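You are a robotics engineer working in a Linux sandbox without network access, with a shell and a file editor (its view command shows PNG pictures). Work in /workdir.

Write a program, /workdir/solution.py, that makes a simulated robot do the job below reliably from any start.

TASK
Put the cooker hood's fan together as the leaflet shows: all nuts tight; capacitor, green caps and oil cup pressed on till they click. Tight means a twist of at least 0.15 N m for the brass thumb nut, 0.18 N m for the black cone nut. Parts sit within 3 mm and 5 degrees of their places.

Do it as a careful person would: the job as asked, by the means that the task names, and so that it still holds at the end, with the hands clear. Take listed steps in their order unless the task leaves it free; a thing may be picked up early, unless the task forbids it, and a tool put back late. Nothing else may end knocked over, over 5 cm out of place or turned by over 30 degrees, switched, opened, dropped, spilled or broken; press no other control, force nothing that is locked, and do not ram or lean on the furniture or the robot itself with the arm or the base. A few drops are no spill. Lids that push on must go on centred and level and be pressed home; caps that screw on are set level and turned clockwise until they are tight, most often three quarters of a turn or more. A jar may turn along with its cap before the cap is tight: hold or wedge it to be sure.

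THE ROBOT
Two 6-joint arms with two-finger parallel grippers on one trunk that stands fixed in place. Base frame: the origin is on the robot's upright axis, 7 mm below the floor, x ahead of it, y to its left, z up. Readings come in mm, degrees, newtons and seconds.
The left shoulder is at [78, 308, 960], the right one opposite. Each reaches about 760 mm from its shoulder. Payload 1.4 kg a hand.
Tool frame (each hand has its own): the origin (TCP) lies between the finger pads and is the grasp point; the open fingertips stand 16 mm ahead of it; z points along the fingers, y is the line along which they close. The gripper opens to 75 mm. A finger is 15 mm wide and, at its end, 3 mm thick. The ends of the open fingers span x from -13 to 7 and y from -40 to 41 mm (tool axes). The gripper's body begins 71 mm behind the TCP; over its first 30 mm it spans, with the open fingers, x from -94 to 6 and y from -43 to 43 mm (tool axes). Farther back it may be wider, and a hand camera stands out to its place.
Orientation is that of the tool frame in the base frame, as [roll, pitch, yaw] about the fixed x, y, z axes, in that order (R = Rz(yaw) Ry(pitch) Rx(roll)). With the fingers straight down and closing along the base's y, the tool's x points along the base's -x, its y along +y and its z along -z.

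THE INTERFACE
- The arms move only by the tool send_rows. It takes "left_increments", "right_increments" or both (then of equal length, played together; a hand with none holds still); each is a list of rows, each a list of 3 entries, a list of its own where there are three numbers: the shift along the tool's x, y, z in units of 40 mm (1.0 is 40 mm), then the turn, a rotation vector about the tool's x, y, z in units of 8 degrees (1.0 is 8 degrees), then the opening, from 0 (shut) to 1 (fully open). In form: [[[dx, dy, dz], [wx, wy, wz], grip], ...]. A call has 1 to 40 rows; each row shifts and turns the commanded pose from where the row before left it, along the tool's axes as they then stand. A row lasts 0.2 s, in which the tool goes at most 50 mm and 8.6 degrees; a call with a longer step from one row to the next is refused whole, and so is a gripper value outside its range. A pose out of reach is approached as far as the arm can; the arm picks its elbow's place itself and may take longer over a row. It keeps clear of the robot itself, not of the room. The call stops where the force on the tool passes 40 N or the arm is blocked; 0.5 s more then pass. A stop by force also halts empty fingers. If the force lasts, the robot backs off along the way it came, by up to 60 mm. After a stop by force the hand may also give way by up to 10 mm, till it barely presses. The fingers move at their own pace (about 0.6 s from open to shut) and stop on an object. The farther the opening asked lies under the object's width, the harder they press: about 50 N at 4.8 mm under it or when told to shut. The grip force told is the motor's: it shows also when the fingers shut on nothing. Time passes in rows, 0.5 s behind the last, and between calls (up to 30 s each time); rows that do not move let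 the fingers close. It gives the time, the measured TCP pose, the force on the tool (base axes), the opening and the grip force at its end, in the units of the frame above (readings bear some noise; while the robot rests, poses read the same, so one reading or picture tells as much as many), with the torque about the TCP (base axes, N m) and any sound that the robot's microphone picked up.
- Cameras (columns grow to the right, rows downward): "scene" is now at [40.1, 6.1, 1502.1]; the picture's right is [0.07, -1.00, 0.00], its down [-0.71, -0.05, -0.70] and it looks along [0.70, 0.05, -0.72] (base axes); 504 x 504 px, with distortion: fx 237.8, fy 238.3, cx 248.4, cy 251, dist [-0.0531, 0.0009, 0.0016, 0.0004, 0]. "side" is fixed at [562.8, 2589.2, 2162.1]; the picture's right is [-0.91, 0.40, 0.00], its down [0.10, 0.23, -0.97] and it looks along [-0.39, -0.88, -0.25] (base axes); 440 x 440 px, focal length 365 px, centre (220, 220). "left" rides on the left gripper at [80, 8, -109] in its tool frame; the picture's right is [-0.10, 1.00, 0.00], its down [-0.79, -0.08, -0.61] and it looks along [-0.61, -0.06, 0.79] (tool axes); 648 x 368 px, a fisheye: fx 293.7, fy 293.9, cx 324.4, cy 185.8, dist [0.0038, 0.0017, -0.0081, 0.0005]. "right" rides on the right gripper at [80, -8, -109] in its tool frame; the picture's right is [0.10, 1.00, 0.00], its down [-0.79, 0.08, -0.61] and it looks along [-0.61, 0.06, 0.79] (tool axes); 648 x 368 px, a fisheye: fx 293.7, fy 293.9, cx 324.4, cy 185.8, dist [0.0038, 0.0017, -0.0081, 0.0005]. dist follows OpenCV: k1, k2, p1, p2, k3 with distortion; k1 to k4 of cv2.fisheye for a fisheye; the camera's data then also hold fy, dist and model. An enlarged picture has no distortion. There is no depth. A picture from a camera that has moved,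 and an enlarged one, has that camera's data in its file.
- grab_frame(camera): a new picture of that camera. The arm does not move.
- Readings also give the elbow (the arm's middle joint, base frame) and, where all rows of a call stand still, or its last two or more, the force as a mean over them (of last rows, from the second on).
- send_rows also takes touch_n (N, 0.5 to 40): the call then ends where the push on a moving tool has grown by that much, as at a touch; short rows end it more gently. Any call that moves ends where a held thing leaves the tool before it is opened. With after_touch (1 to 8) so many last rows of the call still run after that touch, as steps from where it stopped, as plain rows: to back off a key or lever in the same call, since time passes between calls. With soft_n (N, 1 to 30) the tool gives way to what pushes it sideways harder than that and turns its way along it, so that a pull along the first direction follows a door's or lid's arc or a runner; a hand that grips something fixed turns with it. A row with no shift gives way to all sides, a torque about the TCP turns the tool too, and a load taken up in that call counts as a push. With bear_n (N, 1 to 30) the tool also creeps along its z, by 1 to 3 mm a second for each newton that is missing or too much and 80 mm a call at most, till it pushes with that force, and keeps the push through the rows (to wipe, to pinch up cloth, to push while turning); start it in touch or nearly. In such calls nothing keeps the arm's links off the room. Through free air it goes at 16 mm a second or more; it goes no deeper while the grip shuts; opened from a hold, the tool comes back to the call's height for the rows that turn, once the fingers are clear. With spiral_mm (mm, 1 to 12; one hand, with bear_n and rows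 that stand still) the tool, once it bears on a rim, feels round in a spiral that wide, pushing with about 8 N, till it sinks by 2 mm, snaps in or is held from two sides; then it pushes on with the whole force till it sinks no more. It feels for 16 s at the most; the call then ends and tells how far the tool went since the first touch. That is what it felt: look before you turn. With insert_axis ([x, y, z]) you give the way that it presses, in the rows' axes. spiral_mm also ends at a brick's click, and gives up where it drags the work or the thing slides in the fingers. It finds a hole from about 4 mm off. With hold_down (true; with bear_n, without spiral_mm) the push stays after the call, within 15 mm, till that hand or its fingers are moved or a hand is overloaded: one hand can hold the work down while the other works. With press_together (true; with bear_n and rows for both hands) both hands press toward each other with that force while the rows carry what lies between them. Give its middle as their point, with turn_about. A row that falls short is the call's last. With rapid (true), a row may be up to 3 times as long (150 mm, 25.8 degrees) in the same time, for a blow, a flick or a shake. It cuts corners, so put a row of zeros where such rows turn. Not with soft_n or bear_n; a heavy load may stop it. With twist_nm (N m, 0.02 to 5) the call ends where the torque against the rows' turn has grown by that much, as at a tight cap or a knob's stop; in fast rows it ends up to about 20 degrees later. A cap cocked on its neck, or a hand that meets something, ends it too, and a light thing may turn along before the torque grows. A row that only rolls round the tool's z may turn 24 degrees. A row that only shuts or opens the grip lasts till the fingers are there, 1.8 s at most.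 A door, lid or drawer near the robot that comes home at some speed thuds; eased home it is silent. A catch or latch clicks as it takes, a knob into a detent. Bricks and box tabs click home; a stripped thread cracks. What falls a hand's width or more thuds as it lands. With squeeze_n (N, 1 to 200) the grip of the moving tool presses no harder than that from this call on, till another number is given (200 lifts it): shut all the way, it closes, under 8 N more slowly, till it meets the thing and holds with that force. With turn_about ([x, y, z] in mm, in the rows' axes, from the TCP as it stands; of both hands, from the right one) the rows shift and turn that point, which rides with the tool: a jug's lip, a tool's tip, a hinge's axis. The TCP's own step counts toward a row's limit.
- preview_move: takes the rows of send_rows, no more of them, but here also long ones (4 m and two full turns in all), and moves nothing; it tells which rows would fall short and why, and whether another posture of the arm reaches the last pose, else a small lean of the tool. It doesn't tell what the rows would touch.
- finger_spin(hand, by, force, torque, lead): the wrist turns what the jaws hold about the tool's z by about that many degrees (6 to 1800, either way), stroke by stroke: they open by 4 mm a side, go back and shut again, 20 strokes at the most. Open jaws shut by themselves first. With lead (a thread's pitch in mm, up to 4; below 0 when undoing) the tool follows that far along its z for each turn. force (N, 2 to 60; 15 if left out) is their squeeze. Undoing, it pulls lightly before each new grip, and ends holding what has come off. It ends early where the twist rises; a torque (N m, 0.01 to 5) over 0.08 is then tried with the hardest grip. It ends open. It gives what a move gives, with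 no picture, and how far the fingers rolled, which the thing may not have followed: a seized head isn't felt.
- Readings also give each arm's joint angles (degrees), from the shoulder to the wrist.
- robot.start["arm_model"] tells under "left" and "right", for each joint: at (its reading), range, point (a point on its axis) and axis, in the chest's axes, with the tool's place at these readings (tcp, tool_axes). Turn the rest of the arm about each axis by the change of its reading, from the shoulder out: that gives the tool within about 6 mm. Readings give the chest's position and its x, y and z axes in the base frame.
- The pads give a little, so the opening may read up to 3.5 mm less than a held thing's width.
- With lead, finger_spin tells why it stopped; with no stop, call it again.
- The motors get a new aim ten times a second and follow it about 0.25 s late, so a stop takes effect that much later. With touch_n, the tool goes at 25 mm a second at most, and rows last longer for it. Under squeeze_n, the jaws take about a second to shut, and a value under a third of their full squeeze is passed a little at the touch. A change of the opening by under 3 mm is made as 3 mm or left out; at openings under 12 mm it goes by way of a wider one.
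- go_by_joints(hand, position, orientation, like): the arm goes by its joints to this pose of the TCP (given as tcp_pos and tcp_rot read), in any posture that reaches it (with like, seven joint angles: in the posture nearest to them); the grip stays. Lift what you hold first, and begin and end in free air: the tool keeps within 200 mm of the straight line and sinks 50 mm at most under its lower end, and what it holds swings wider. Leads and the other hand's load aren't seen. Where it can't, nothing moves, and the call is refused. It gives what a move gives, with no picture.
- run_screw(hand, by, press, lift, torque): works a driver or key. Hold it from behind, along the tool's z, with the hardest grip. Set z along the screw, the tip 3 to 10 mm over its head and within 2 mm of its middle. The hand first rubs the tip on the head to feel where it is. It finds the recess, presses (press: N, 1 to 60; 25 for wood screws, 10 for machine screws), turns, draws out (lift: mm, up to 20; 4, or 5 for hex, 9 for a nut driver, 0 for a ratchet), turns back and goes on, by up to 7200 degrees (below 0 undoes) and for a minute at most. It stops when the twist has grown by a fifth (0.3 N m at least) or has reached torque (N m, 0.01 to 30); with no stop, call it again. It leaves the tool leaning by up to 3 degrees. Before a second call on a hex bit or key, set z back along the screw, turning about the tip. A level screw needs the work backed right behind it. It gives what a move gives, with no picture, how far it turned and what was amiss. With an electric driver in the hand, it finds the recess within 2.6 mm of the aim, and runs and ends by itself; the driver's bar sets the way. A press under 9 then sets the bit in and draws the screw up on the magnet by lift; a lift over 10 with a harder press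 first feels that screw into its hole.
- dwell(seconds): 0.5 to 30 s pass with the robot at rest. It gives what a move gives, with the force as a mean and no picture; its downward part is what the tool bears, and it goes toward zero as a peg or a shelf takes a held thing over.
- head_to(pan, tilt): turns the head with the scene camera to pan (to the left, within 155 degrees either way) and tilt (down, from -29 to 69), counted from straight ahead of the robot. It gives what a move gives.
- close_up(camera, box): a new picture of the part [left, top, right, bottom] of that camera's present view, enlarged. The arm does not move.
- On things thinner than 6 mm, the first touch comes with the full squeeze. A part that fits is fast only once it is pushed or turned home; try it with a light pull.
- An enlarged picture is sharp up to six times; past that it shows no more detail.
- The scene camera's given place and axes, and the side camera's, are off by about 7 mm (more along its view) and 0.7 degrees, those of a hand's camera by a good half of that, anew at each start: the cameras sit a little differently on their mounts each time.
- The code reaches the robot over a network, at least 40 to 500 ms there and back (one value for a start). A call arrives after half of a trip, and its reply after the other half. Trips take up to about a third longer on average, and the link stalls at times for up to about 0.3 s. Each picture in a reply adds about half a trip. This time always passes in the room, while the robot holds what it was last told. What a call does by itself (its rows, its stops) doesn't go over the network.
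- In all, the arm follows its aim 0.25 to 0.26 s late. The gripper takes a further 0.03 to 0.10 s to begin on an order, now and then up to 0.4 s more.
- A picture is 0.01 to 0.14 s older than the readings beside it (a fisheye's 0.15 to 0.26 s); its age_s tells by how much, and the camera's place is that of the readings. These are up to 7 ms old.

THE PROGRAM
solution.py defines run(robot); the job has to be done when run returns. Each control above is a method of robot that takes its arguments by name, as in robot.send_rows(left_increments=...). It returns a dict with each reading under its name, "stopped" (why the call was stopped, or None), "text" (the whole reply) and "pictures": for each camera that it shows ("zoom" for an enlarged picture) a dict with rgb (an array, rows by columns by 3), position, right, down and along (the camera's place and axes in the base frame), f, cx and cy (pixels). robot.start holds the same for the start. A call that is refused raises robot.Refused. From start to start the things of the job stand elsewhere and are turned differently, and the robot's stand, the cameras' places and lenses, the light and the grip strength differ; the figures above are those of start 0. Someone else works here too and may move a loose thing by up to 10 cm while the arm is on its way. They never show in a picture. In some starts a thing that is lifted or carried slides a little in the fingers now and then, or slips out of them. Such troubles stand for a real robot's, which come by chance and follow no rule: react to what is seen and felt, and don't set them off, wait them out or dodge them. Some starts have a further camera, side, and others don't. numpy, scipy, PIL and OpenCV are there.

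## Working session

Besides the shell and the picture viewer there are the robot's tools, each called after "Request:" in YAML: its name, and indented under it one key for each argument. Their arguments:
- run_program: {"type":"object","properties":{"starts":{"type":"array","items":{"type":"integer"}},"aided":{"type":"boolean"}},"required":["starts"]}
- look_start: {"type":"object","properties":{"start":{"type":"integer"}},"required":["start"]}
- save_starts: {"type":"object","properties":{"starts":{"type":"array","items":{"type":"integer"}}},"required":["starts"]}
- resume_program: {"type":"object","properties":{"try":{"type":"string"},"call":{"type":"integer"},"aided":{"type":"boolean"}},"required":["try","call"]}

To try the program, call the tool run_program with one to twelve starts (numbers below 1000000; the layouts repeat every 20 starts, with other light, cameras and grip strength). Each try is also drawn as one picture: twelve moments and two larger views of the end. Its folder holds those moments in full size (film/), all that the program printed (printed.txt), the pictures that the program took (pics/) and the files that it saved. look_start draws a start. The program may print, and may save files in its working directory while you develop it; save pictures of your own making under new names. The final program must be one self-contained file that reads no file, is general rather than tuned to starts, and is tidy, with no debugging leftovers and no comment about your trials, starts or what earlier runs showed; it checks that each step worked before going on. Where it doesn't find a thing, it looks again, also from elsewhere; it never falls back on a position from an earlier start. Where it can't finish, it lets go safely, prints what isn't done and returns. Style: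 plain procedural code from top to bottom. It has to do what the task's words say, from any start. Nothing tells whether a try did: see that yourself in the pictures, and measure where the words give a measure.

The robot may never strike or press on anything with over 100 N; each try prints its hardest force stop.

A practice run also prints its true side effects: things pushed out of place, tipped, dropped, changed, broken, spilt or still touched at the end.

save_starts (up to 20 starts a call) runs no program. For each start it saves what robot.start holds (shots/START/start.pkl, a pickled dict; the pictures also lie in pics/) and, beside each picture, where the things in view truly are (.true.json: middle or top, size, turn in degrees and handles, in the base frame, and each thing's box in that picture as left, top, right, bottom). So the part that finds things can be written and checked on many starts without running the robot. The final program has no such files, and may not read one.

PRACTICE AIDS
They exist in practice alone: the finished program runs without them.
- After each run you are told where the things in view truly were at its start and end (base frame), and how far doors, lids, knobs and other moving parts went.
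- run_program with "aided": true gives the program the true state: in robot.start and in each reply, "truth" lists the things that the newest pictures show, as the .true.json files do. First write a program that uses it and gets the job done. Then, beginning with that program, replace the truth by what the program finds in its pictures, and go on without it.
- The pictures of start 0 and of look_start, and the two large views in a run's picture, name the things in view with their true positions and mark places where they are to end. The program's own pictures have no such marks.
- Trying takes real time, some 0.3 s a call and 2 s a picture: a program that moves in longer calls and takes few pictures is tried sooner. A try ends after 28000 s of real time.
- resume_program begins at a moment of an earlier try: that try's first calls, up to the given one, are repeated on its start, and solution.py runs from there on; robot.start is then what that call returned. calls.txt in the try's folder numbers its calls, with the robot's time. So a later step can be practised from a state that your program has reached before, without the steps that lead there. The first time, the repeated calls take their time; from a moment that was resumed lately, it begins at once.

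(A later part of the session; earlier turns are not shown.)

```bash
cd /workdir && cat src/m7_find.py src/m9_run.py
```

```text
# ------------------------------------------------------------ finding parts

# For each kind: how many there are, its colour, and the height and radius of its coloured patch.
LOOKS = {'housing': (1, 'slate', 100, 78), 'motor': (1, 'blue', 20, 26), 'impeller': (1, 'grey', 15, 62),
         'grease guard': (1, 'grey', 14, 52), 'oil cup': (1, 'brown', 15, 23), 'capacitor': (1, 'grey', 9, 18),
         'cone nut': (1, 'black', 13, 14), 'spacer': (1, 'white', 8, 9), 'thumb nut': (3, 'brass', 11, 11),
         'rubber mount': (3, 'red', 7, 10), 'green cap': (3, 'green', 9, 8)}
BIG_KINDS = ('housing', 'motor', 'impeller', 'grease guard')
YAW_PERIOD = {'housing': 360, 'motor': 120, 'capacitor': 180}    # all other parts are round
TWO_ENDED = ('rubber mount', 'spacer')


def share_of(views, colour, *heights):
    """For each cell of the grid, the share of the views that see this colour there."""
    total, weights = 0, 1e-7
    for view in views:
        eye, image = view['camera'][:3, 3], likeness(view, colour)
        nearness = 1 / (np.square(GRID[:, :1, 0] - eye[0]) + np.square(GRID[:1, :, 1] - eye[1]) + 200 ** 2)
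        total += nearness * np.min([from_above(view, image, height) for height in heights], axis=0)
        weights += nearness * from_above(view, view['free'][::2, ::2], heights[0])
    return total / weights


def span_of(values, least):
    """The range that these coordinates of a filled rectangle cover."""
    edges = np.arange(values.min() - 4, values.max() + 5)
    counts = np.convolve(np.histogram(values, edges)[0], np.ones(3), 'same')
    full = np.flatnonzero(counts > least * np.percentile(counts, 80))
    return edges[full[0]] + 0.5, edges[full[-1]] + 0.5


def map_table(views):
    """Finds the mats, the table's near edge and the foot of the leaflet."""
    table = WORLD['table']
    cells = np.dstack([GRID, np.full(GRID.shape[:2], table)])
    wood = share_of(views, 'wood', table)
    patches = []
    for colour in ('yellow', 'orange'):
        mask = share_of(views, colour, table + MAT_HEIGHT, table + 3) > 0.15 + 0.5 * wood
        _, labels, stats, _ = cv2.connectedComponentsWithStats(cv2.morphologyEx(np.uint8(mask), cv2.MORPH_OPEN, disc(2)))
        if len(stats) < 2:
            raise RuntimeError('the %s mat was not found' % colour)
        patches.append(cells[labels == 1 + stats[1:, cv2.CC_STAT_AREA].argmax()])
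    yaw = (cv2.minAreaRect(np.vstack(patches)[:, :2].astype(np.float32))[2] + 45) % 90 - 45
    bench = pose(rot_z(yaw), WORLD['plate']['pose'][:3, 3])
    spans = np.array([[span_of(values, 0.23) for values in apply(invert(bench), patch).T[:2]] for patch in patches])
    WORLD['mats'] = [(bench @ pose(np.eye(3), np.r_[span.mean(axis=1), 0]), np.r_[np.ptp(span, axis=1) / 2, MAT_HEIGHT])
                     for span in spans]
    right, left = spans[:, 1].min(), spans[:, 1].max()
    depth, across, _ = apply(invert(bench), cells[wood > 0.35]).T
    edge = span_of(depth[(depth < 0) & (np.abs(across) < 140)], 0.4)[0]
    depth, across, _ = apply(invert(bench), cells[share_of(views, 'grey', table) > 0.35]).T
    feet = [np.percentile(np.r_[depth[(depth > 160) & (np.abs(across - y) < 20)], 330], 3) for y in (-80, 0, 80)]
    foot = np.polyfit((-80, 0, 80), feet, 1)
    ends = span_of(np.r_[across[(np.abs(depth - np.polyval(foot, across) - 35) < 20) & (np.abs(across) < 260)], 0], 0.5)
    leaflet = [(np.polyval(foot, y) + 0.2 * z, y, z) for y in np.linspace(*ends, 24) for z in range(0, 280, 15)]
    sides = [(x, y, z) for x in range(-300, 300, 20) for y in (left + 240, right - 270) for z in range(0, 100, 20)]
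    WORLD.update(bench=bench, edge=edge, foot=foot, right=right, left=left, walls=apply(bench, leaflet + sides))
    note('table', yaw, spans.ravel(), WORLD['mats'][0][1], WORLD['mats'][1][1], edge, foot, np.array(ends))  #DEV


def on_bench(point, inset):
    """Whether a point lies in the working area, by this much."""
    depth, across, _ = apply(invert(WORLD['bench']), point)
    far = np.polyval(WORLD['foot'], across) - 8 if abs(across) < 270 else WORLD['foot'][1] + 90
    return (WORLD['edge'] + inset < depth < far - inset
            and WORLD['right'] - 170 + inset < across < WORLD['left'] + 170 - inset)


def levels_near(point, radius):
    """The heights of the table, the mats or the plate within a radius of a point."""
    points = point + radius * np.vstack([circle(2, 1), np.zeros(3)])
    heights = np.zeros(len(points))
    for frame, corner in slabs():
        heights[(np.abs(apply(invert(frame), points)) < corner)[:, :2].all(axis=1)] = corner[2]
    return WORLD['table'] + np.unique(heights)


def resting_turns(kind, leaning):
    """The ways in which a part may stand or lie, and also lean if it is at a mat's edge."""
    if kind in BIG_KINDS:
        yaws = [rot_z(yaw) for yaw in range(0, YAW_PERIOD.get(kind, 1), 6)]
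        return yaws + [rot_z(yaw) @ rot_x(7) @ rot_z(-yaw) for yaw in range(0, 360, 60) if leaning]
    if kind == 'capacitor':
        return [rot_z(yaw) @ rot_x(tilt) for yaw in range(0, 180, 10) for tilt in (0, 90)]
    rings = [(0, 360), (90, 22.5), (180, 360)] + [(28, 45), (152, 45)] * leaning
    return [rot_z(yaw) @ rot_x(tilt) for tilt, step in rings for yaw in np.arange(0, 360, step)
            if tilt < 90 or kind not in TWO_ENDED or tilt + yaw / 180 < 91]


def resting_height(kind, turn):
    """How high a part's middle is over what it rests on."""
    return -((SHAPES[kind]['skin'] - SHAPES[kind]['centre']) @ turn[2]).min()


def locate(view, kind, middle, sway, blockers):
    """Finds how a part lies whose middle is within some sway mm of this point."""
    model, centre, eye = model_of(kind), SHAPES[kind]['centre'], view['camera'][:3, 3]
    size = SHAPES[kind]['size'] * view['focal'] / length(middle - eye)
    widths = [width for width in (7, 5, 3.5, 2.5, 1.7, 1.2, 1) if width < max(2, size / 12)]
    levels = levels_near(middle, SHAPES[kind]['size'] + sway)
    lean = 4 if kind in BIG_KINDS else 12
    cases = [(level, False, spread(sway, sway, 1, 0.6, 0.6, 12)) for level in levels]
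    cases.append((levels[0], True, spread(sway, sway, 3, lean, lean, 12)))
    fits = []
    for level, leaning, doubt in cases:
        guesses = []
        for turn in resting_turns(kind, leaning):
            point = eye + (middle - eye) * (level + resting_height(kind, turn) - eye[2]) / (middle - eye)[2]
            guesses.append(align(view, model, pose(turn, point - turn @ centre), doubt, blockers))
        for guess, _ in sorted(guesses, key=lambda guess: -guess[1])[:4]:
            found = fit(view, model, guess, doubt, blockers, guess, widths)
            beneath = levels_near(apply(found['pose'], centre), SHAPES[kind]['girth'] + 3 if leaning else 2)
            likely = len(beneath) > 1 if leaning else level in beneath
            fits.append((found['support'] * (0.92 if leaning else 1) * (1 if likely else 0.7), found))
    return max(fits, key=lambda item: item[0])[1]


def clear_views(views, point, radius, blockers):
    """The views that show a ball in space best, the nearest first."""
    ball = point + radius * np.vstack([np.eye(3), -np.eye(3)[:2], np.zeros(3)])

    def cost(view):
        hidden = ~is_free(view, project(view, ball))
        for shape, at in blockers:
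            hidden |= hidden_by(shape, at, ball, view['camera'][:3, 3])
        return length(point - view['camera'][:3, 3]) + 150 * hidden.sum()

    return sorted([view for view in views if is_free(view, project(view, ball)).sum() > 2], key=cost)


def is_taken(point):
    """Whether a known part lies there."""
    return any(length((point - middle_of(part))[:2]) < LOOKS[part['kind']][3] + 4
               or np.hypot(*(apply(pose_of(part), SHAPES[part['kind']]['skin']) - point).T[:2]).min() < 9.5 * (part['kind'] == 'motor')
               for part in things(WORLD['plate']))


def candidates(views, kind):
    """Places where a patch of this kind's colour and size shows, the clearest first."""
    _, colour, height, radius = LOOKS[kind]
    share = share_of(views, colour, WORLD['table'] + 6 + height).astype(np.float32)
    kernels = [disc(round(radius * scale / GRID_STEP)) for scale in (1, 1.8)]
    inner, outer = [cv2.filter2D(share, -1, kernel / kernel.sum()) for kernel in kernels]
    evidence = inner - (1.2 if colour == 'grey' else 1) * outer
    peaks = np.argwhere((evidence > 0.07) & (evidence >= cv2.dilate(evidence, np.ones((radius + 1,) * 2, np.uint8))))
    places = [(evidence[tuple(cell)], np.r_[GRID[tuple(cell)], WORLD['table'] + 6 + height]) for cell in peaks]
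    places.sort(key=lambda place: -place[0])
    return [(strength, point) for strength, point in places if on_bench(point, 0) and not is_taken(point)]


def examine(views, kind, point):
    """Fits a part at a candidate's place in the best view, and scores it in the next ones too."""
    blockers = [(SHAPES[thing['kind']], pose_of(thing)) for thing in things() if thing['kind'] in BIG_KINDS]
    views = clear_views(views, point, LOOKS[kind][3], blockers)[:3]
    if not views:
        return None, 0.0
    middle = np.r_[point[:2], WORLD['table'] + 8 + SHAPES[kind]['centre'][2]] if kind in BIG_KINDS else point
    found = locate(views[0], kind, middle, 3 + LOOKS[kind][3] / 6, blockers)
    scores = [found['score']]
    for view in views[1:]:
        found = fit(view, model_of(kind), found['pose'], found['doubt'] + spread(1.5, 1.5, 1.5, 1, 1, 1), blockers,
                    widths=(2.5, 1.5, 1))
        scores.append(found['score'])
    for view in views:
        view.pop('gradients', None)
    DEV['examined'] = views[-1], scores  #DEV
    return {'kind': kind, 'pose': found['pose']}, np.mean(scores)


def find_parts(views, kind):
    """Adds the parts of a kind that are not yet known and that these views show."""
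    missing = LOOKS[kind][0] - sum(part['kind'] == kind for part in WORLD['parts'])
    if not missing:
        return
    finds = []
    for strength, point in candidates(views, kind)[:missing + 2]:
        part, score = examine(views, kind, point)
        note('candidate', kind, point.round(), strength, score, part and tilt_of(part['pose']))  #DEV
        if score > 0.42 and score + strength > 0.6:
            finds.append((score + strength, part))
    for _, part in sorted(finds, key=lambda find: -find[0]):
        if missing and not is_taken(part['pose'][:3, 3]):
            WORLD['parts'].append(part)
            missing -= 1


def survey(roll):
    """Pictures of the table from high above, with the wrists rolled sideways by this much."""
    plate, views = WORLD['plate']['pose'][:3, 3], []
    for hand in ('right', 'left'):
        park()
        ends = [-SIDE[hand] * heading(point - shoulder(hand)) for point in (plate, (400, plate[1] + SIDE[hand] * 500, 0))]
        for reach, count in (((-25, 112, 82), 3), ((10, 75, 82), 4), ((38, 44, 82), 4)):
            for slew in np.linspace(*ends, count):
                swing_to(hand, [slew + 0.8 * roll, *reach, 90 + roll, 0])
                views.append(take_view(hand, (FISHEYE_CENTRE[0], 0), 150))
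            ends.reverse()
    return views


def take_stock(views):
    for kind in LOOKS:
        find_parts(views, kind)


def go_and_look(hand, point, distance, *but):
    """Brings the hand's camera to a clear view of a point, from about this far."""
    points, blockers = obstacles(), blockers_for(hand, *but)
    ball = point + 12 * np.vstack([np.eye(3), -np.eye(3)[:2]])

    def cost(q):
        eye = (tool_at(hand, q) @ CAMERA_MOUNT[hand])[:3, 3]
        hidden = sum(hidden_by(shape, at, ball, eye).sum() for shape, at in blockers)
        return length(eye - point) + 60 * hidden + 2 * abs(angle_between(eye - point, UP) - 38) + 0.3 * abs(q[5])

    options = [q for q in viewpoints(hand, point, distance, distance + 170, 40)
               if clearance(tool_at(hand, q), 75, points) > 24]
    return any(travel(hand, q) for q in sorted(options, key=cost)[:3])


def read_label(view, frame):
    """Turns a lying capacitor's frame so that its top is the end that the print lies nearer to."""
    face = np.sign(frame[2, 1])
    x, z = np.meshgrid(*[np.arange(-14.5, 14.6, 0.25)] * 2)
    pixels = project(view, apply(frame, np.dstack([x, np.full(x.shape, 9 * face), z + 17])))
    image = cv2.remap(view['rgb'].mean(axis=2), pixels.astype(np.float32), None, cv2.INTER_LINEAR)
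    ink = cv2.morphologyEx(cv2.GaussianBlur(image, (0, 0), 1.5), cv2.MORPH_TOPHAT, disc(9))
    ink = ink > 0.5 * np.percentile(ink, 97)
    offset = np.array([x[ink].mean(), z[ink].mean()])
    note('label', offset, ink.mean())  #DEV
    quarter = round(math.degrees(math.atan2(*offset)) / 90)
    return frame @ turned_about(np.eye(4), SHAPES['capacitor']['centre'], rot_y(90 * quarter))


def inspect(part):
    """Takes a close look at how a loose part lies, and tells whether it is still there."""
    kind, middle = part['kind'], middle_of(part)
    size = SHAPES[kind]['size']
    hand = min(SIDE, key=lambda hand: reach_to(hand, part))
    go_and_look(hand, middle, 150 + 1.5 * size, part)
    view, blockers = photograph(hand, middle, 1.1 * size + 22), blockers_for(hand, part)
    found = locate(view, kind, middle, 5, blockers)
    if kind == 'capacitor' and abs(found['pose'][2, 1]) > 0.7:
        frame = read_label(view, found['pose'])
        found = fit(view, model_of(kind), frame, found['doubt'] + spread(1, 1, 0.5, 1, 1, 1), blockers, frame, (7, 4, 2, 1))
    note('inspect', kind, hand, view['n'], found['score'], tilt_of(found['pose']), middle_of({'kind': kind, 'pose': found['pose']}) - middle)  #DEV
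    show(view, 'inspect %.2f' % found['score'], (model_of(kind), found['pose'], blockers))  #DEV
    part['pose'], part['doubt'] = found['pose'], found['doubt']
    if found['score'] > 0.5:
        return True
    look_again(hand, part)
    return False


def look_again(hand, part):
    """Forgets where a part was, and looks for it round that place."""
    middle = middle_of(part)
    WORLD['parts'] = [other for other in WORLD['parts'] if other is not part]
    views = []
    for offset in (-50, 0, 50):
        point = np.array([middle[0], middle[1] + offset, WORLD['table']])
        go_and_look(hand, point, 330)
        views.append(photograph(hand, point, 190))
    take_stock(views)
# ---------------------------------------------------------------------- run

def wake(robot):
    """Sets up the records and takes both arms to their resting place."""
    WORLD.clear()
    WORLD.update(robot=robot, plate={'kind': 'plate'}, parts=[], mats=[], walls=np.zeros((0, 3)), clicked=False, slack=0,
                 random=np.random.default_rng(1))
    for hand in SIDE:
        ARM[hand] = {'calibration': CALIBRATION_GUESS, 'stiction': np.full((2, 6), 0.5), 'opening': 75, 'part': None}
    take_readings(robot.start)
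    for hand in SIDE:
        go_by_joints(hand, *ARM[hand]['read'])
        if DEV.get('resume'): continue  #DEV
        swing_to(hand, np.r_[ARM[hand]['q'][0], HOME[1:]])
        swing_to(hand, HOME)


def next_loose(kind):
    """A loose part of this kind; if none is known, it is looked for from other sides."""
    for roll in (15, -15, 0):
        if not loose(kind):
            take_stock(survey(roll))
    if not loose(kind):
        raise RuntimeError('a %s was not found' % kind)
    return min(loose(kind), key=lambda part: (part.get('tries', 0) // 4, middle_of(part)[0]))


def put_aside(hand, grasp):
    """Sets down a part that cannot be seated in its present grasp."""
    part = ARM[hand]['part']
    for target in (setting_down(hand, part, grasp, 0, free_spots(part, [hand]), lambda frame: True), part['pose']):
        if target is not None and ARM[hand]['part']:
            set_down(hand, target)
    if ARM[hand]['part']:
        raise RuntimeError('there is no room to set the %s down' % part['kind'])


def fetch_and_put_on(kind, place):
    """Gets a part of this kind onto its place, standing it upright first if need be."""
    home = home_of(kind, place)
    for attempt in range(12):
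        part = next_loose(kind)
        part['tries'] = part.get('tries', 0) + 1
        WORLD['slack'] = 0.4 * max(0, attempt - 4)
        if not inspect(part):
            continue
        level_plate()
        ways = {hand: placings(hand, kind, home) for hand in SIDE}
        ease = {hand: min(ways[hand].values(), default=(999,))[0] for hand in SIDE}
        part['pose'] = levelled(part)
        plan = best_transfer(part, part['pose'], ways)
        note('PLAN', kind, plan, ease, time.process_time())  #DEV
        limit = min(ease.values()) + 45 + 12 * attempt
        if plan is None or plan[0] > limit:
            if regrasp(part, sorted(SIDE, key=ease.get), lambda at: (best_transfer(part, at, ways) or (999,))[0] < limit):
                continue
        if plan is None:
            make_room_for(part)
            continue
        _, hand, grasp, yaw = plan
        if pick(hand, part, grasp):
            if put_on(hand, home @ pose(rot_z(yaw))):
                return hand, part, grasp
            if is_holding(hand):
                put_aside(hand, grasp)
            if search_for_plate(hand):
                bring_plate()
    raise RuntimeError('a %s could not be put on' % kind)


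def refit(hand, part, grasp):
    """Takes hold of a part that does not sit right, to press it again or to put it on anew."""
    only_press = part['kind'] in CLICKING and (WORLD['clicked'] or is_centred(part))
    part['pose'] = WORLD['plate']['pose'] @ part.pop('seat')
    if only_press and take_hold(hand, part, grasp):
        leave_on(hand, part['goal'])
    elif pick(hand, part, grasp) and not put_on(hand, part['goal']) and is_holding(hand):
        put_aside(hand, grasp)


def secure(hand, part, grasp):
    """Checks a part that was put on, and sees to it that it is home and fast; tells whether it is."""
    kind = part['kind']
    for attempt in range(3):
        if 'seat' not in part or not measure_seat(hand, part):
            break
        if kind in SCREWED and is_centred(part):
            if screw_down(part):
                return True
            hand = widest_stroke(part)[0]
        elif is_home(part) and (WORLD['clicked'] or kind not in CLICKING or attempt == 2):
            return True
        else:
            refit(hand, part, grasp)
    return False


def mount(kind, place):
    """One step of the leaflet."""
    for _ in range(4):
        hand, part, grasp = fetch_and_put_on(kind, place)
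        if secure(hand, part, grasp):
            part.update(home=True, seat=shifted(part['goal'], (part['seat'] - part['goal'])[:3, 3] * (0.8, 0.8, 0)))
            return
        note('NOT SECURED', kind)  #DEV
        search_for_plate(hand)
        if 'seat' in part:
            look_again(hand, part)
    raise RuntimeError('a %s does not sit as it should' % kind)


def get_ready():
    calibrate()
    views = survey(0)
    map_table(views)
    take_stock(views)
    for kind, (count, *_) in LOOKS.items():
        if len(loose(kind)) < count:
            take_stock(survey(15))
            break
    save_state('stock')  #DEV
    bring_plate()
    save_state('plate')  #DEV


def run(robot):
    to_do = [(kind, place) for kind, (places, _, _) in STEPS.items() for place in places]
    wake(robot)
    try:
        get_ready()
        while to_do:
            note('==== STEP', 17 - len(to_do), to_do[0][0])  #DEV
            mount(*to_do[0])
            save_state(str(17 - len(to_do)))  #DEV
            to_do.pop(0)
        print('The fan is put together.')
    except (RuntimeError, robot.Refused) as trouble:
        note(traceback.format_exc())  #DEV
        print('Stopped, as %s. Not done: %s.' % (trouble, ', '.join(kind for kind, _ in to_do)))
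    for hand in SIDE:
        if ARM[hand]['part']:
            set_down(hand, ARM[hand]['part']['pose'])
    if 'table' in WORLD:
        park()
```

```bash
cd /workdir && cat src/m5_vision.py src/m8d_plate.py
```

```text
# ------------------------------------------------------------------- seeing

FISHEYE_FOCAL, FISHEYE_CENTRE, FISHEYE_SIZE = 293.8, np.array([324.0, 185.0]), np.array([648, 368])


def camera_now(hand):
    return tool_now(hand) @ camera_mount(hand, ARM[hand]['calibration'])


def take_view(hand, centre, half):
    """An enlarged picture of a square of the hand camera's frame."""
    half = min(max(half, 54), 184)
    centre = np.clip(centre, half, FISHEYE_SIZE - half)
    box = [int(round(edge)) for edge in np.r_[centre - half, centre + half]]
    picture = WORLD['robot'].close_up(camera=hand, box=box)['pictures']['zoom']
    DEV['calls'] += 1  #DEV
    axes = np.array([picture['right'], picture['down'], picture['along']]).T
    q = inverse(hand, pose(axes, picture['position']) @ invert(CAMERA_MOUNT[hand]))
    if q is not None:
        store_joints(hand, q)
    view = {'rgb': picture['rgb'], 'focal': picture['f'], 'centre': np.array([picture['cx'], picture['cy']]) - 0.5,
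            'hand': hand, 'q': ARM[hand]['q'], 'camera': camera_now(hand)}
    view['free'] = free_pixels(view, tool_now(hand), ARM[hand]['width'])
    DEV['n'] += 1; view['n'] = DEV['n']; view['width'] = ARM[hand]['width']; view['tool'] = tool_now(hand)  #DEV
    pickle.dump({k: (v if k != 'rgb' else cv2.imencode('.jpg', v, [1, 96, cv2.IMWRITE_JPEG_SAMPLING_FACTOR, cv2.IMWRITE_JPEG_SAMPLING_FACTOR_444])[1]) for k, v in view.items() if k != 'free'}, open('view%03d.pkl' % DEV['n'], 'wb'))  #DEV
    return view


def photograph(hand, point, radius):
    """An enlarged picture of a ball in space."""
    seen = apply(invert(camera_now(hand)), point)
    centre = FISHEYE_CENTRE + FISHEYE_FOCAL * math.atan2(length(seen[:2]), seen[2]) * unit(seen[:2])
    return take_view(hand, centre, FISHEYE_FOCAL * math.atan(radius / length(seen)))


def project(view, points):
    seen = apply(invert(view['camera']), points)
    return seen[..., :2] / np.maximum(seen[..., 2:], 1) * view['focal'] + view['centre']


def back_project(view, pixel, height):
    ray = view['camera'][:3, :3] @ np.r_[(pixel - view['centre']) / view['focal'], 1]
    return view['camera'][:3, 3] + ray * (height - view['camera'][2, 3]) / min(ray[2], -0.05)


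def free_pixels(view, tool, width):
    """Marks what the hand's own fingers and body leave uncovered."""
    free = np.zeros(view['rgb'].shape[:2], np.uint8)
    free[2:-2, 2:-2] = 1
    border = int(view['focal'] * (0.012 if WORLD['mats'] else 0.04))
    pieces = [finger_corners(width, side)[rows] for side in (1, -1) for rows in (slice(30), slice(24, 42), slice(36, 54))]
    for corners in pieces + [box_corners(HAND_BOXES[0])]:
        hull = cv2.convexHull(project(view, apply(tool, corners)).astype(np.int32))
        cv2.fillConvexPoly(free, hull, 0)
        cv2.polylines(free, [hull], True, 0, 2 * border + 1)
    return free


def is_free(view, pixels):
    cells = np.clip(np.round(pixels).astype(int), 0, np.array(view['free'].shape[::-1]) - 1)
    return view['free'][cells[..., 1], cells[..., 0]] > 0


# Each colour's log red/green, log blue/green and log brightness, and how much each may vary.
COLOURS = {'wood': ((0.26, -0.27, 4.85), (0.05, 0.06, 0.6)), 'yellow': ((0.13, -0.51, 5.03), (0.05, 0.09, 0.5)),
           'orange': ((0.39, -0.38, 4.97), (0.05, 0.06, 0.4)), 'grey': ((0.02, -0.04, 4.95), (0.08, 0.08, 0.7)),
           'black': ((0.0, 0.01, 4.35), (0.08, 0.08, 0.35)), 'white': ((0.04, -0.07, 5.35), (0.07, 0.07, 0.25)),
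           'red': ((0.81, -0.12, 4.55), (0.15, 0.1, 0.6)), 'green': ((-0.6, -0.5, 4.65), (0.2, 0.2, 0.6)),
           'blue': ((-0.35, 0.4, 4.65), (0.2, 0.2, 0.6)), 'brass': ((0.26, -0.82, 4.45), (0.08, 0.14, 0.4)),
           'brown': ((0.44, -0.58, 4.6), (0.08, 0.1, 0.3)), 'slate': ((-0.01, 0.0, 4.4), (0.1, 0.15, 0.35))}


def colours(view):
    """The picture at half size in log colours, balanced on the table and the mats."""
    if 'colours' not in view:
        logs = np.log(cv2.resize(view['rgb'], None, fx=0.5, fy=0.5, interpolation=cv2.INTER_AREA) + np.float32(8))
        image = cv2.transform(logs, np.array([[1, -1, 0], [0, -1, 1], [1 / 3] * 3]))
        sample = image[::4, ::4][view['free'][::8, ::8] > 0]
        ground = np.array([COLOURS[name][0] for name in ('wood', 'yellow', 'orange', 'grey')])
        casts = np.array(list(itertools.product(np.arange(-0.09, 0.1, 0.03), repeat=2)))
        misses = np.linalg.norm((sample[::5, None] - ground)[None, ..., :2] - casts[:, None, None], axis=3).min(axis=2)
        cast = casts[(np.minimum(misses, 0.06).mean(axis=1) + 0.1 * np.hypot(*casts.T)).argmin()]
        offsets = sample[:, None] - ground[:3]
        near = offsets[np.linalg.norm(offsets[..., :2] - cast, axis=2) < 0.05]
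        view['colours'] = image - np.float32(np.median(near, axis=0) if len(near) > 150 else np.r_[cast, 0])
        view['cast'] = cast  #DEV
    return view['colours']


def likeness(view, colour):
    """How much each free pixel of the half-size picture is of this colour."""
    middle, sigma = np.float32(COLOURS[colour])
    misses = cv2.transform(np.square((colours(view) - middle) / sigma), np.ones((1, 3)))
    return np.exp(-0.5 * misses) * view['free'][::2, ::2]


def gradients(view):
    if 'gradients' not in view:
        image = 20 * np.sqrt(cv2.GaussianBlur(view['rgb'].astype(np.float32), (0, 0), 0.9) + 10)
        view['gradients'] = [cv2.Sobel(image, -1, 1, 0, scale=0.125), cv2.Sobel(image, -1, 0, 1, scale=0.125)]
    return view['gradients']


def edge_maps(view):
    """Edge strength in each of eight directions, at a quarter of the picture's size."""
    if 'edge_maps' not in view:
        gx, gy = gradients(view)
        xx, yy, xy = [cv2.pyrDown(cv2.transform(product, np.ones((1, 3)))) for product in (gx * gx, gy * gy, gx * gy)]
        view['edge_maps'] = []
        for angle in np.arange(8) * math.pi / 8:
            c, s = math.cos(angle), math.sin(angle)
            power = xx * (c * c) + yy * (s * s) + xy * (2 * c * s)
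            strength = power / (power + 8) * np.square(np.square(power / (xx + yy + 1e-6)))
            coarse = cv2.dilate(strength, np.ones((3, 3), np.uint8))[::2, ::2]
            view['edge_maps'].append(cv2.GaussianBlur(coarse, (0, 0), 0.7))
    return view['edge_maps']


def hidden_by(shape, frame, points, eye):
    """Which points this solid hides from the eye."""
    back = np.linalg.inv(frame)
    points, eye = apply(back, points), apply(back, eye)
    far = np.linalg.norm(eye - points, axis=1, keepdims=True)
    rays = (eye - points) / far
    near = np.linalg.norm(np.cross(shape['centre'] - points, rays), axis=1) < shape['size']
    p, d, far = points[near], rays[near], far[near]
    level = shape['cones'][:, 3] == shape['cones'][:, 5]
    with np.errstate(all='ignore'):
        x, y, r0, z0, r1, _ = shape['cones'][level].T
        t = (z0 - p[:, 2:]) / d[:, 2:]
        r = np.hypot(p[:, :1] + t * d[:, :1] - x, p[:, 1:2] + t * d[:, 1:2] - y)
        hit = ((t > 0.6) & (t < far) & ((r - r0) * (r - r1) < 0)).any(axis=1)
        x, y, r0, z0, r1, z1 = shape['cones'][~level].T
        slope = (r1 - r0) / (z1 - z0)
        x, y, r = p[:, :1] - x, p[:, 1:2] - y, r0 + slope * (p[:, 2:] - z0) - 0.02
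        a = d[:, :1] ** 2 + d[:, 1:2] ** 2 - (slope * d[:, 2:]) ** 2
        b = x * d[:, :1] + y * d[:, 1:2] - r * slope * d[:, 2:]
        root = np.sqrt(b * b - a * (x * x + y * y - r * r))
        for t in ((root - b) / a, (-root - b) / a):
            z = p[:, 2:] + t * d[:, 2:]
            hit |= ((t > 0.6) & (t < far) & ((z - z0) * (z - z1) < 0)).any(axis=1)
        for low, high, turn in shape['blocks']:
            t0, t1 = (low + 0.02 - p @ turn) / (d @ turn), (high - 0.02 - p @ turn) / (d @ turn)
            enter, leave = np.minimum(t0, t1).max(axis=1), np.maximum(t0, t1).min(axis=1)
            hit |= (leave > enter) & (leave > 0.6) & (enter < far[:, 0])
    near[near] = hit
    return near


def edges_of(shape, frame, eye):
    """Points and tangents of a solid's creases and of its silhouette from the eye."""
    eye = apply(np.linalg.inv(frame), eye)
    x, y, radius, z, slope, rise = shape['walls'].T
    cosine = (radius + slope * (eye[2] - z)) / (np.hypot(eye[0] - x, eye[1] - y) + 1e-6)
    points, tangents = [shape['creases']], [shape['tangents']]
    for side in (1, -1):
        angle = np.arctan2(eye[1] - y, eye[0] - x) + side * np.arccos(np.clip(cosine, -1, 1))
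        c, s, real = np.cos(angle), np.sin(angle), np.abs(cosine) < 1
        points.append(np.c_[x + radius * c, y + radius * s, z][real])
        tangents.append(np.c_[slope * c * rise, slope * s * rise, rise][real])
    return apply(frame, np.vstack(points)), np.vstack(tangents) @ frame[:3, :3].T


def outline(view, model, frame, blockers=()):
    """The visible edges of a model (shapes with their poses in it): points, pixels, normals, lengths."""
    eye = view['camera'][:3, 3]
    solids = [(shape, frame @ seat) for shape, seat in model]
    points, tangents = map(np.vstack, zip(*[edges_of(shape, at, eye) for shape, at in solids]))
    shown = np.flatnonzero(is_free(view, project(view, points)))
    for shape, at in list(blockers) + solids[::-1]:
        shown = shown[~hidden_by(shape, at, points[shown], eye)]
    points, pixels = points[shown], project(view, points[shown])
    along = project(view, points + 0.01 * tangents[shown]) - pixels
    lengths = np.linalg.norm(along, axis=1) + 1e-9
    return points, pixels, along[:, ::-1] * (1, -1) / lengths[:, None], 100 * lengths


def edges_across(view, pixels, normals, reach):
    """Offsets and strengths of the picture's edges along each normal."""
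    steps = np.arange(-reach - 1, reach + 2)
    where = (pixels[:, None] + steps[:, None] * normals[:, None]).astype(np.float32)
    gx, gy = [cv2.remap(gradient, where, None, cv2.INTER_LINEAR) for gradient in gradients(view)]
    power = np.square(gx * normals[:, None, :1] + gy * normals[:, None, 1:]).sum(axis=2)
    strength = power / (power + 4) * (power / ((gx * gx + gy * gy).sum(axis=2) + 1e-6)) ** 4
    size = np.sqrt(power)
    a, b, c = size[:, :-2], size[:, 1:-1], size[:, 2:]
    offsets = steps[1:-1] + np.clip(0.5 * (a - c) / np.minimum(a - 2 * b + c, -1e-6), -0.5, 0.5)
    return offsets, np.where((b >= a) & (b > c), strength[:, 1:-1], 0)


def pixel_rates(view, points):
    """How each point's pixel moves with the point."""
    axes = view['camera'][:3, :3].T
    seen = apply(invert(view['camera']), points)[..., None]
    return (axes[:2] - seen[..., :2, :] / seen[..., 2:, :] * axes[2]) * view['focal'] / seen[..., 2:, :]


def align(view, model, frame, doubt, blockers=()):
    """Slides the model's outline over the picture to where it matches best."""
    points, pixels, normals, lengths = outline(view, model, frame, blockers)
    if len(points) < 10:
        return frame, 0.0
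    rates = pixel_rates(view, points.mean(axis=0))
    scatter = rates @ doubt[:3, :3] @ rates.T + 4 * np.eye(2)
    reach = min(45, 1 + int(0.6 * math.sqrt(scatter.diagonal().max())))
    maps = [np.pad(strength, reach + 1) for strength in edge_maps(view)]
    votes = np.zeros((2 * reach + 1, 2 * reach + 1), np.float32)
    bins = np.round(np.arctan2(normals[:, 1], normals[:, 0]) * 8 / math.pi).astype(int) % 8
    for (x, y), direction in zip((np.round(pixels / 4).astype(int) + 1).tolist(), bins.tolist()):
        votes += maps[direction][y:y + 2 * reach + 1, x:x + 2 * reach + 1]
    shifts = 4.0 * (np.indices(votes.shape)[::-1].reshape(2, -1).T - reach)
    scores = votes.ravel() / len(points) - 0.008 * (shifts @ np.linalg.inv(scatter) * shifts).sum(axis=1)
    best = shifts[scores.argmax()]
    return shifted(frame, doubt[:3, :3] @ rates.T @ np.linalg.solve(scatter, best)), scores.max()


def fit(view, model, expected, doubt, blockers=(), start=None, widths=(4, 2.5, 1.5, 1.0)):
    """Fits a model's pose to the picture's edges, given the expected pose and its covariance.

    The result's score is the share of the model's edges that the picture shows.
    """
    frame = align(view, model, expected, doubt, blockers)[0] if start is None else start
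    middle = pose(np.eye(3), model[0][0]['centre'])
    trust = np.linalg.inv(doubt)
    for width in widths:
        points, pixels, normals, lengths = outline(view, model, frame, blockers)
        if len(points) < 10:
            return {'pose': expected, 'doubt': doubt, 'score': 0.0, 'support': 0.0}
        local = apply(invert(frame), points)
        offsets, strengths = edges_across(view, pixels, normals, int(3 * width) + 1)
        lengths = np.minimum(lengths, 15)
        for _ in range(4):
            points, pivot = apply(frame, local), (frame @ middle)[:3, 3]
            misses = offsets - ((project(view, points) - pixels) * normals).sum(axis=1, keepdims=True)
            odds = strengths * np.exp(-0.5 * np.square(misses / width))
            total = odds.sum(axis=1)
            weights = total / (total + 0.25) * lengths / max(15, lengths.sum() / 80) / width
            slopes = np.einsum('ni,nij->nj', normals, pixel_rates(view, points))
            slopes = np.c_[slopes, np.radians(np.cross(points - pivot, slopes))]
            firmness = slopes.T @ (slopes * weights[:, None]) + trust
            pull = slopes.T @ (weights * (odds * misses).sum(axis=1) / (total + 1e-9))
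            step = np.linalg.solve(firmness, pull + trust @ difference(expected @ middle, frame @ middle))
            frame = shifted(turned_about(frame, pivot, rotation_of(step[3:])), step[:3])
    found = (strengths * np.exp(-0.5 * np.square(misses / 1.5))).max(axis=1)
    return {'pose': frame, 'doubt': np.linalg.inv(firmness), 'score': found @ lengths / lengths.sum(),
            'support': (found - 0.25) @ lengths}


def model_of(kind):
    return [(SHAPES[kind], np.eye(4))]


def blockers_for(hand, *but):
    """The solids that may stand between this hand's camera and what it looks at."""
    solids = [(SHAPES[thing['kind']], pose_of(thing)) for thing in things(*but)]
    load = load_of(hand)
    return solids + ([(load[0], tool_now(hand) @ load[1])] if load else [])


def viewpoints(hand, point, nearest, farthest, count, askew=10):
    """Random postures from which the hand's camera has a point in its open field."""
    random = WORLD['random']
    back = invert(camera_mount(hand, ARM[hand]['calibration']))
    bearing = heading(point - shoulder(hand))
    found = []
    for _ in range(60 * count):
        gaze = (rot_z(bearing + random.uniform(-60, 60)) @ rot_y(180 - random.uniform(12, 62))
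                @ rot_z(90 + random.uniform(-2, 2) * askew))
        axes = gaze @ rot_x(-random.uniform(4, 20)) @ rot_y(random.uniform(-askew, askew))
        q = joints_for(hand, pose(axes, point - gaze[:, 2] * random.uniform(nearest, farthest)) @ back, 3)
        if q is not None:
            found.append(q)
        if len(found) == count:
            break
    return found
def show(view, label, *items):  #DEV
    image = view['rgb'][..., ::-1].copy()  #DEV
    for model, frame, *rest in items:  #DEV
        for u in outline(view, model, frame, *rest)[1]: cv2.circle(image, tuple(np.round(u * 8).astype(int)), 10, (255, 0, 255), -1, cv2.LINE_AA, 3)  #DEV
    image = image[::-1, ::-1].copy()  #DEV
    for colour, thick in (((0, 0, 0), 6), ((255, 255, 255), 2)): cv2.putText(image, '%d %s' % (view['n'], label), (8, 634), 0, 1.1, colour, thick)  #DEV
    if DEV['save']: cv2.imwrite('v%03d.jpg' % view['n'], image)  #DEV
    return image  #DEV
# ------------------------------------------------- pulling the plate within reach

def plate_track(handle, shift):
    """The poses through which the plate goes, turning as it trails, when this point of it is pulled."""
    frames = [WORLD['plate']['pose']]
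    for _ in range(3):
        lever = frames[-1][:3, :2] @ handle
        turn = rot_z(math.degrees(np.cross(lever, shift / 3)[2] / (lever @ lever + 125 ** 2)))
        frames.append(shifted(turned_about(frames[-1], frames[-1][:3, 3] + lever, turn), shift / 3))
    return frames[1:]


def in_the_way(frames):
    """The loose parts that the plate would sweep on this track."""
    def is_near(part, frame, margin):
        points = apply(invert(frame) @ part['pose'], SHAPES[part['kind']]['skin'])
        return (np.abs(points) < PLATE_SLAB + margin)[:, :2].all(axis=1).any()

    return [part for part in loose() if any(is_near(part, *at) for at in zip(frames, (4, 8, 12)))]


def plate_cost(frame, margin):
    """How badly the plate lies there: too far or too near, askew, or close to a mat or the table's edge."""
    skin = SHAPES['plate']['skin']
    rim = apply(frame, skin[skin[:, 2] < 5])
    gaps = [(np.abs(apply(invert(mat), rim)) - corner)[:, :2].max(axis=1).min() for mat, corner in WORLD['mats']]
    gaps.append(apply(invert(WORLD['bench']), rim)[:, 0].min() - WORLD['edge'])
    askew = (heading((invert(WORLD['bench']) @ frame)[:3, 0]) + 45) % 90 - 45
    strain = sum(max(0, length((frame[:3, 3] - shoulder(hand))[:2]) - 410) ** 2 for hand in SIDE) / 200
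    strain += max(0, 405 - frame[0, 3]) ** 2 / 15
    return strain + sum(max(0, margin - gap) ** 2 for gap in gaps) / 2 + askew ** 2 / 10


def handle_grasp(handle, shift):
    """The best hand and pose of the tool, as low as can be, for a pull on a post or stud; or None."""
    options = []
    for height in (32, 45, 60) if handle in POSTS else (24,):
        point = apply(WORLD['plate']['pose'], (*handle, height))
        others, own = obstacles(WORLD['plate'], *fitted(), near=point), obstacles(near=point)
        for hand, azimuth, tilt in itertools.product(SIDE, AZIMUTHS, UPRIGHT_TILTS):
            axes = rot_z(azimuth) @ rot_y(-tilt) @ FINGERS_DOWN
            tools = [pose(axes, point - axes @ (PAD + back * UP)) for back in (0, 20, 40)]
            taking = posture_cost(hand, tools, 30, own, 6)
            leaving = taking and posture_cost(hand, [shifted(tool, shift) for tool in tools], 30, others, 6)
            if leaving:
                options.append((taking + leaving + height + 0.3 * abs(tilt - 36), hand, tools[0]))
    return min(options, key=lambda option: option[0])[1:] if options else None


def pull_plate(handle, shift):
    """Slides the plate by one of its posts or studs; tells whether a hand could get at that."""
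    plate, grasp = WORLD['plate'], handle_grasp(handle, shift)
    if grasp is None:
        return False
    hand, tool = grasp
    grip, backward = invert(plate['pose']) @ tool, pose(np.eye(3), -40 * UP)
    note('PULL', hand, grip[:3, 3], 180 - tilt_of(tool), shift, difference(plate_track(handle, shift)[-1], plate['pose'])); before = plate['pose']  #DEV
    ARM[hand]['opening'] = 30
    if not travel(hand, joints_for(hand, tool @ backward)):
        return False
    if not sight_widely(hand):
        return search_for_plate(hand)
    glide(hand, plate['pose'] @ grip)
    trim(hand, plate['pose'] @ grip)
    set_jaws(hand, 0)
    start = tool_now(hand)
    bear_along(hand, shifted(start, shift), 5 * unit(shift), 7)
    relax(hand)
    plate['pose'] = plate_track(handle, (tool_now(hand) - start)[:3, 3] * (1, 1, 0))[-1]
    set_jaws(hand, 30)
    glide(hand, tool_now(hand) @ backward)
    pivot = apply(plate['pose'], (*handle, 0))
    if not find_plate(hand, [turned_about(plate['pose'], pivot, rot_z(yaw)) for yaw in range(-30, 31, 2)], 6):
        search_for_plate(hand)
    note('pulled', difference(plate['pose'], before))  #DEV
    return True


def find_plate(hand, guesses, sway):
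    """Looks for the plate within some sway mm of each of these poses."""
    plate = WORLD['plate']
    view = photograph(hand, middle_of(plate), 200 + 4 * sway)
    model = model_of('plate') + [(SHAPES[part['kind']], part['seat']) for part in fitted()]
    blockers, doubt = blockers_for(hand, plate, *fitted()), spread(sway, sway, 1, 0.3, 0.3, 3)
    guesses = sorted([align(view, model, guess, doubt, blockers) for guess in guesses], key=lambda guess: -guess[1])
    fits = [fit(view, model, guess, doubt, blockers, widths=(8, 5, 3.5, 2.5, 1.5, 1)) for guess, _ in guesses[:6]]
    found = max(fits, key=lambda other: other['score'])
    show(view, 'plate %.2f' % found['score'], (model, found['pose'], blockers))  #DEV
    note('find plate', view['n'], found['score'])  #DEV
    if found['score'] > 0.45:
        plate['pose'] = found['pose']
    return found['score'] > 0.45


def search_for_plate(hand):
    """Looks at the plate from afar, and round its place if it is not there; tells whether it has been moved."""
    plate = WORLD['plate']
    for _ in range(4):
        go_and_look(hand, middle_of(plate), 330, plate, *fitted())
        if sight_widely(hand):
            return False
        frame, steps = plate['pose'], range(-100, 101, 40)
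        if find_plate(hand, [frame @ pose(rot_z(yaw), (x, y, 0))
                             for x, y, yaw in itertools.product(steps, steps, range(-30, 31, 5))], 15):
            return True
    raise RuntimeError('the back plate was lost')


def bring_plate():
    """Clears the plate's way and pulls it to where the hands can work on it from above."""
    shifts = [WORLD['bench'][:3, :2] @ (-depth, across) for depth in range(0, 121, 15) for across in range(-24, 25, 8)]
    stuck, barred = [], []
    for _ in range(10):
        level_plate()
        frame = WORLD['plate']['pose']
        pulls = [(plate_cost(frame, 0) - 22, None, None, [])]
        for handle, shift in itertools.product(set(POSTS + STUDS) - set(barred), shifts):
            if length(shift) > 25 and angle_between(frame[:3, :2] @ handle, shift) < 70:
                track = plate_track(handle, shift)
                parts = in_the_way(track)
                cost = plate_cost(track[-1], 18) + 0.05 * length(shift) + sum(25 + 999 * (id(part) in stuck) for part in parts)
                pulls.append((cost, handle, shift, parts))
        _, handle, shift, parts = min(pulls, key=lambda pull: pull[0])
        if handle is None:
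            break
        if parts:
            stuck += [] if move_away(parts[0]) else [id(parts[0])]
        elif not pull_plate(handle, shift):
            barred.append(handle)
```

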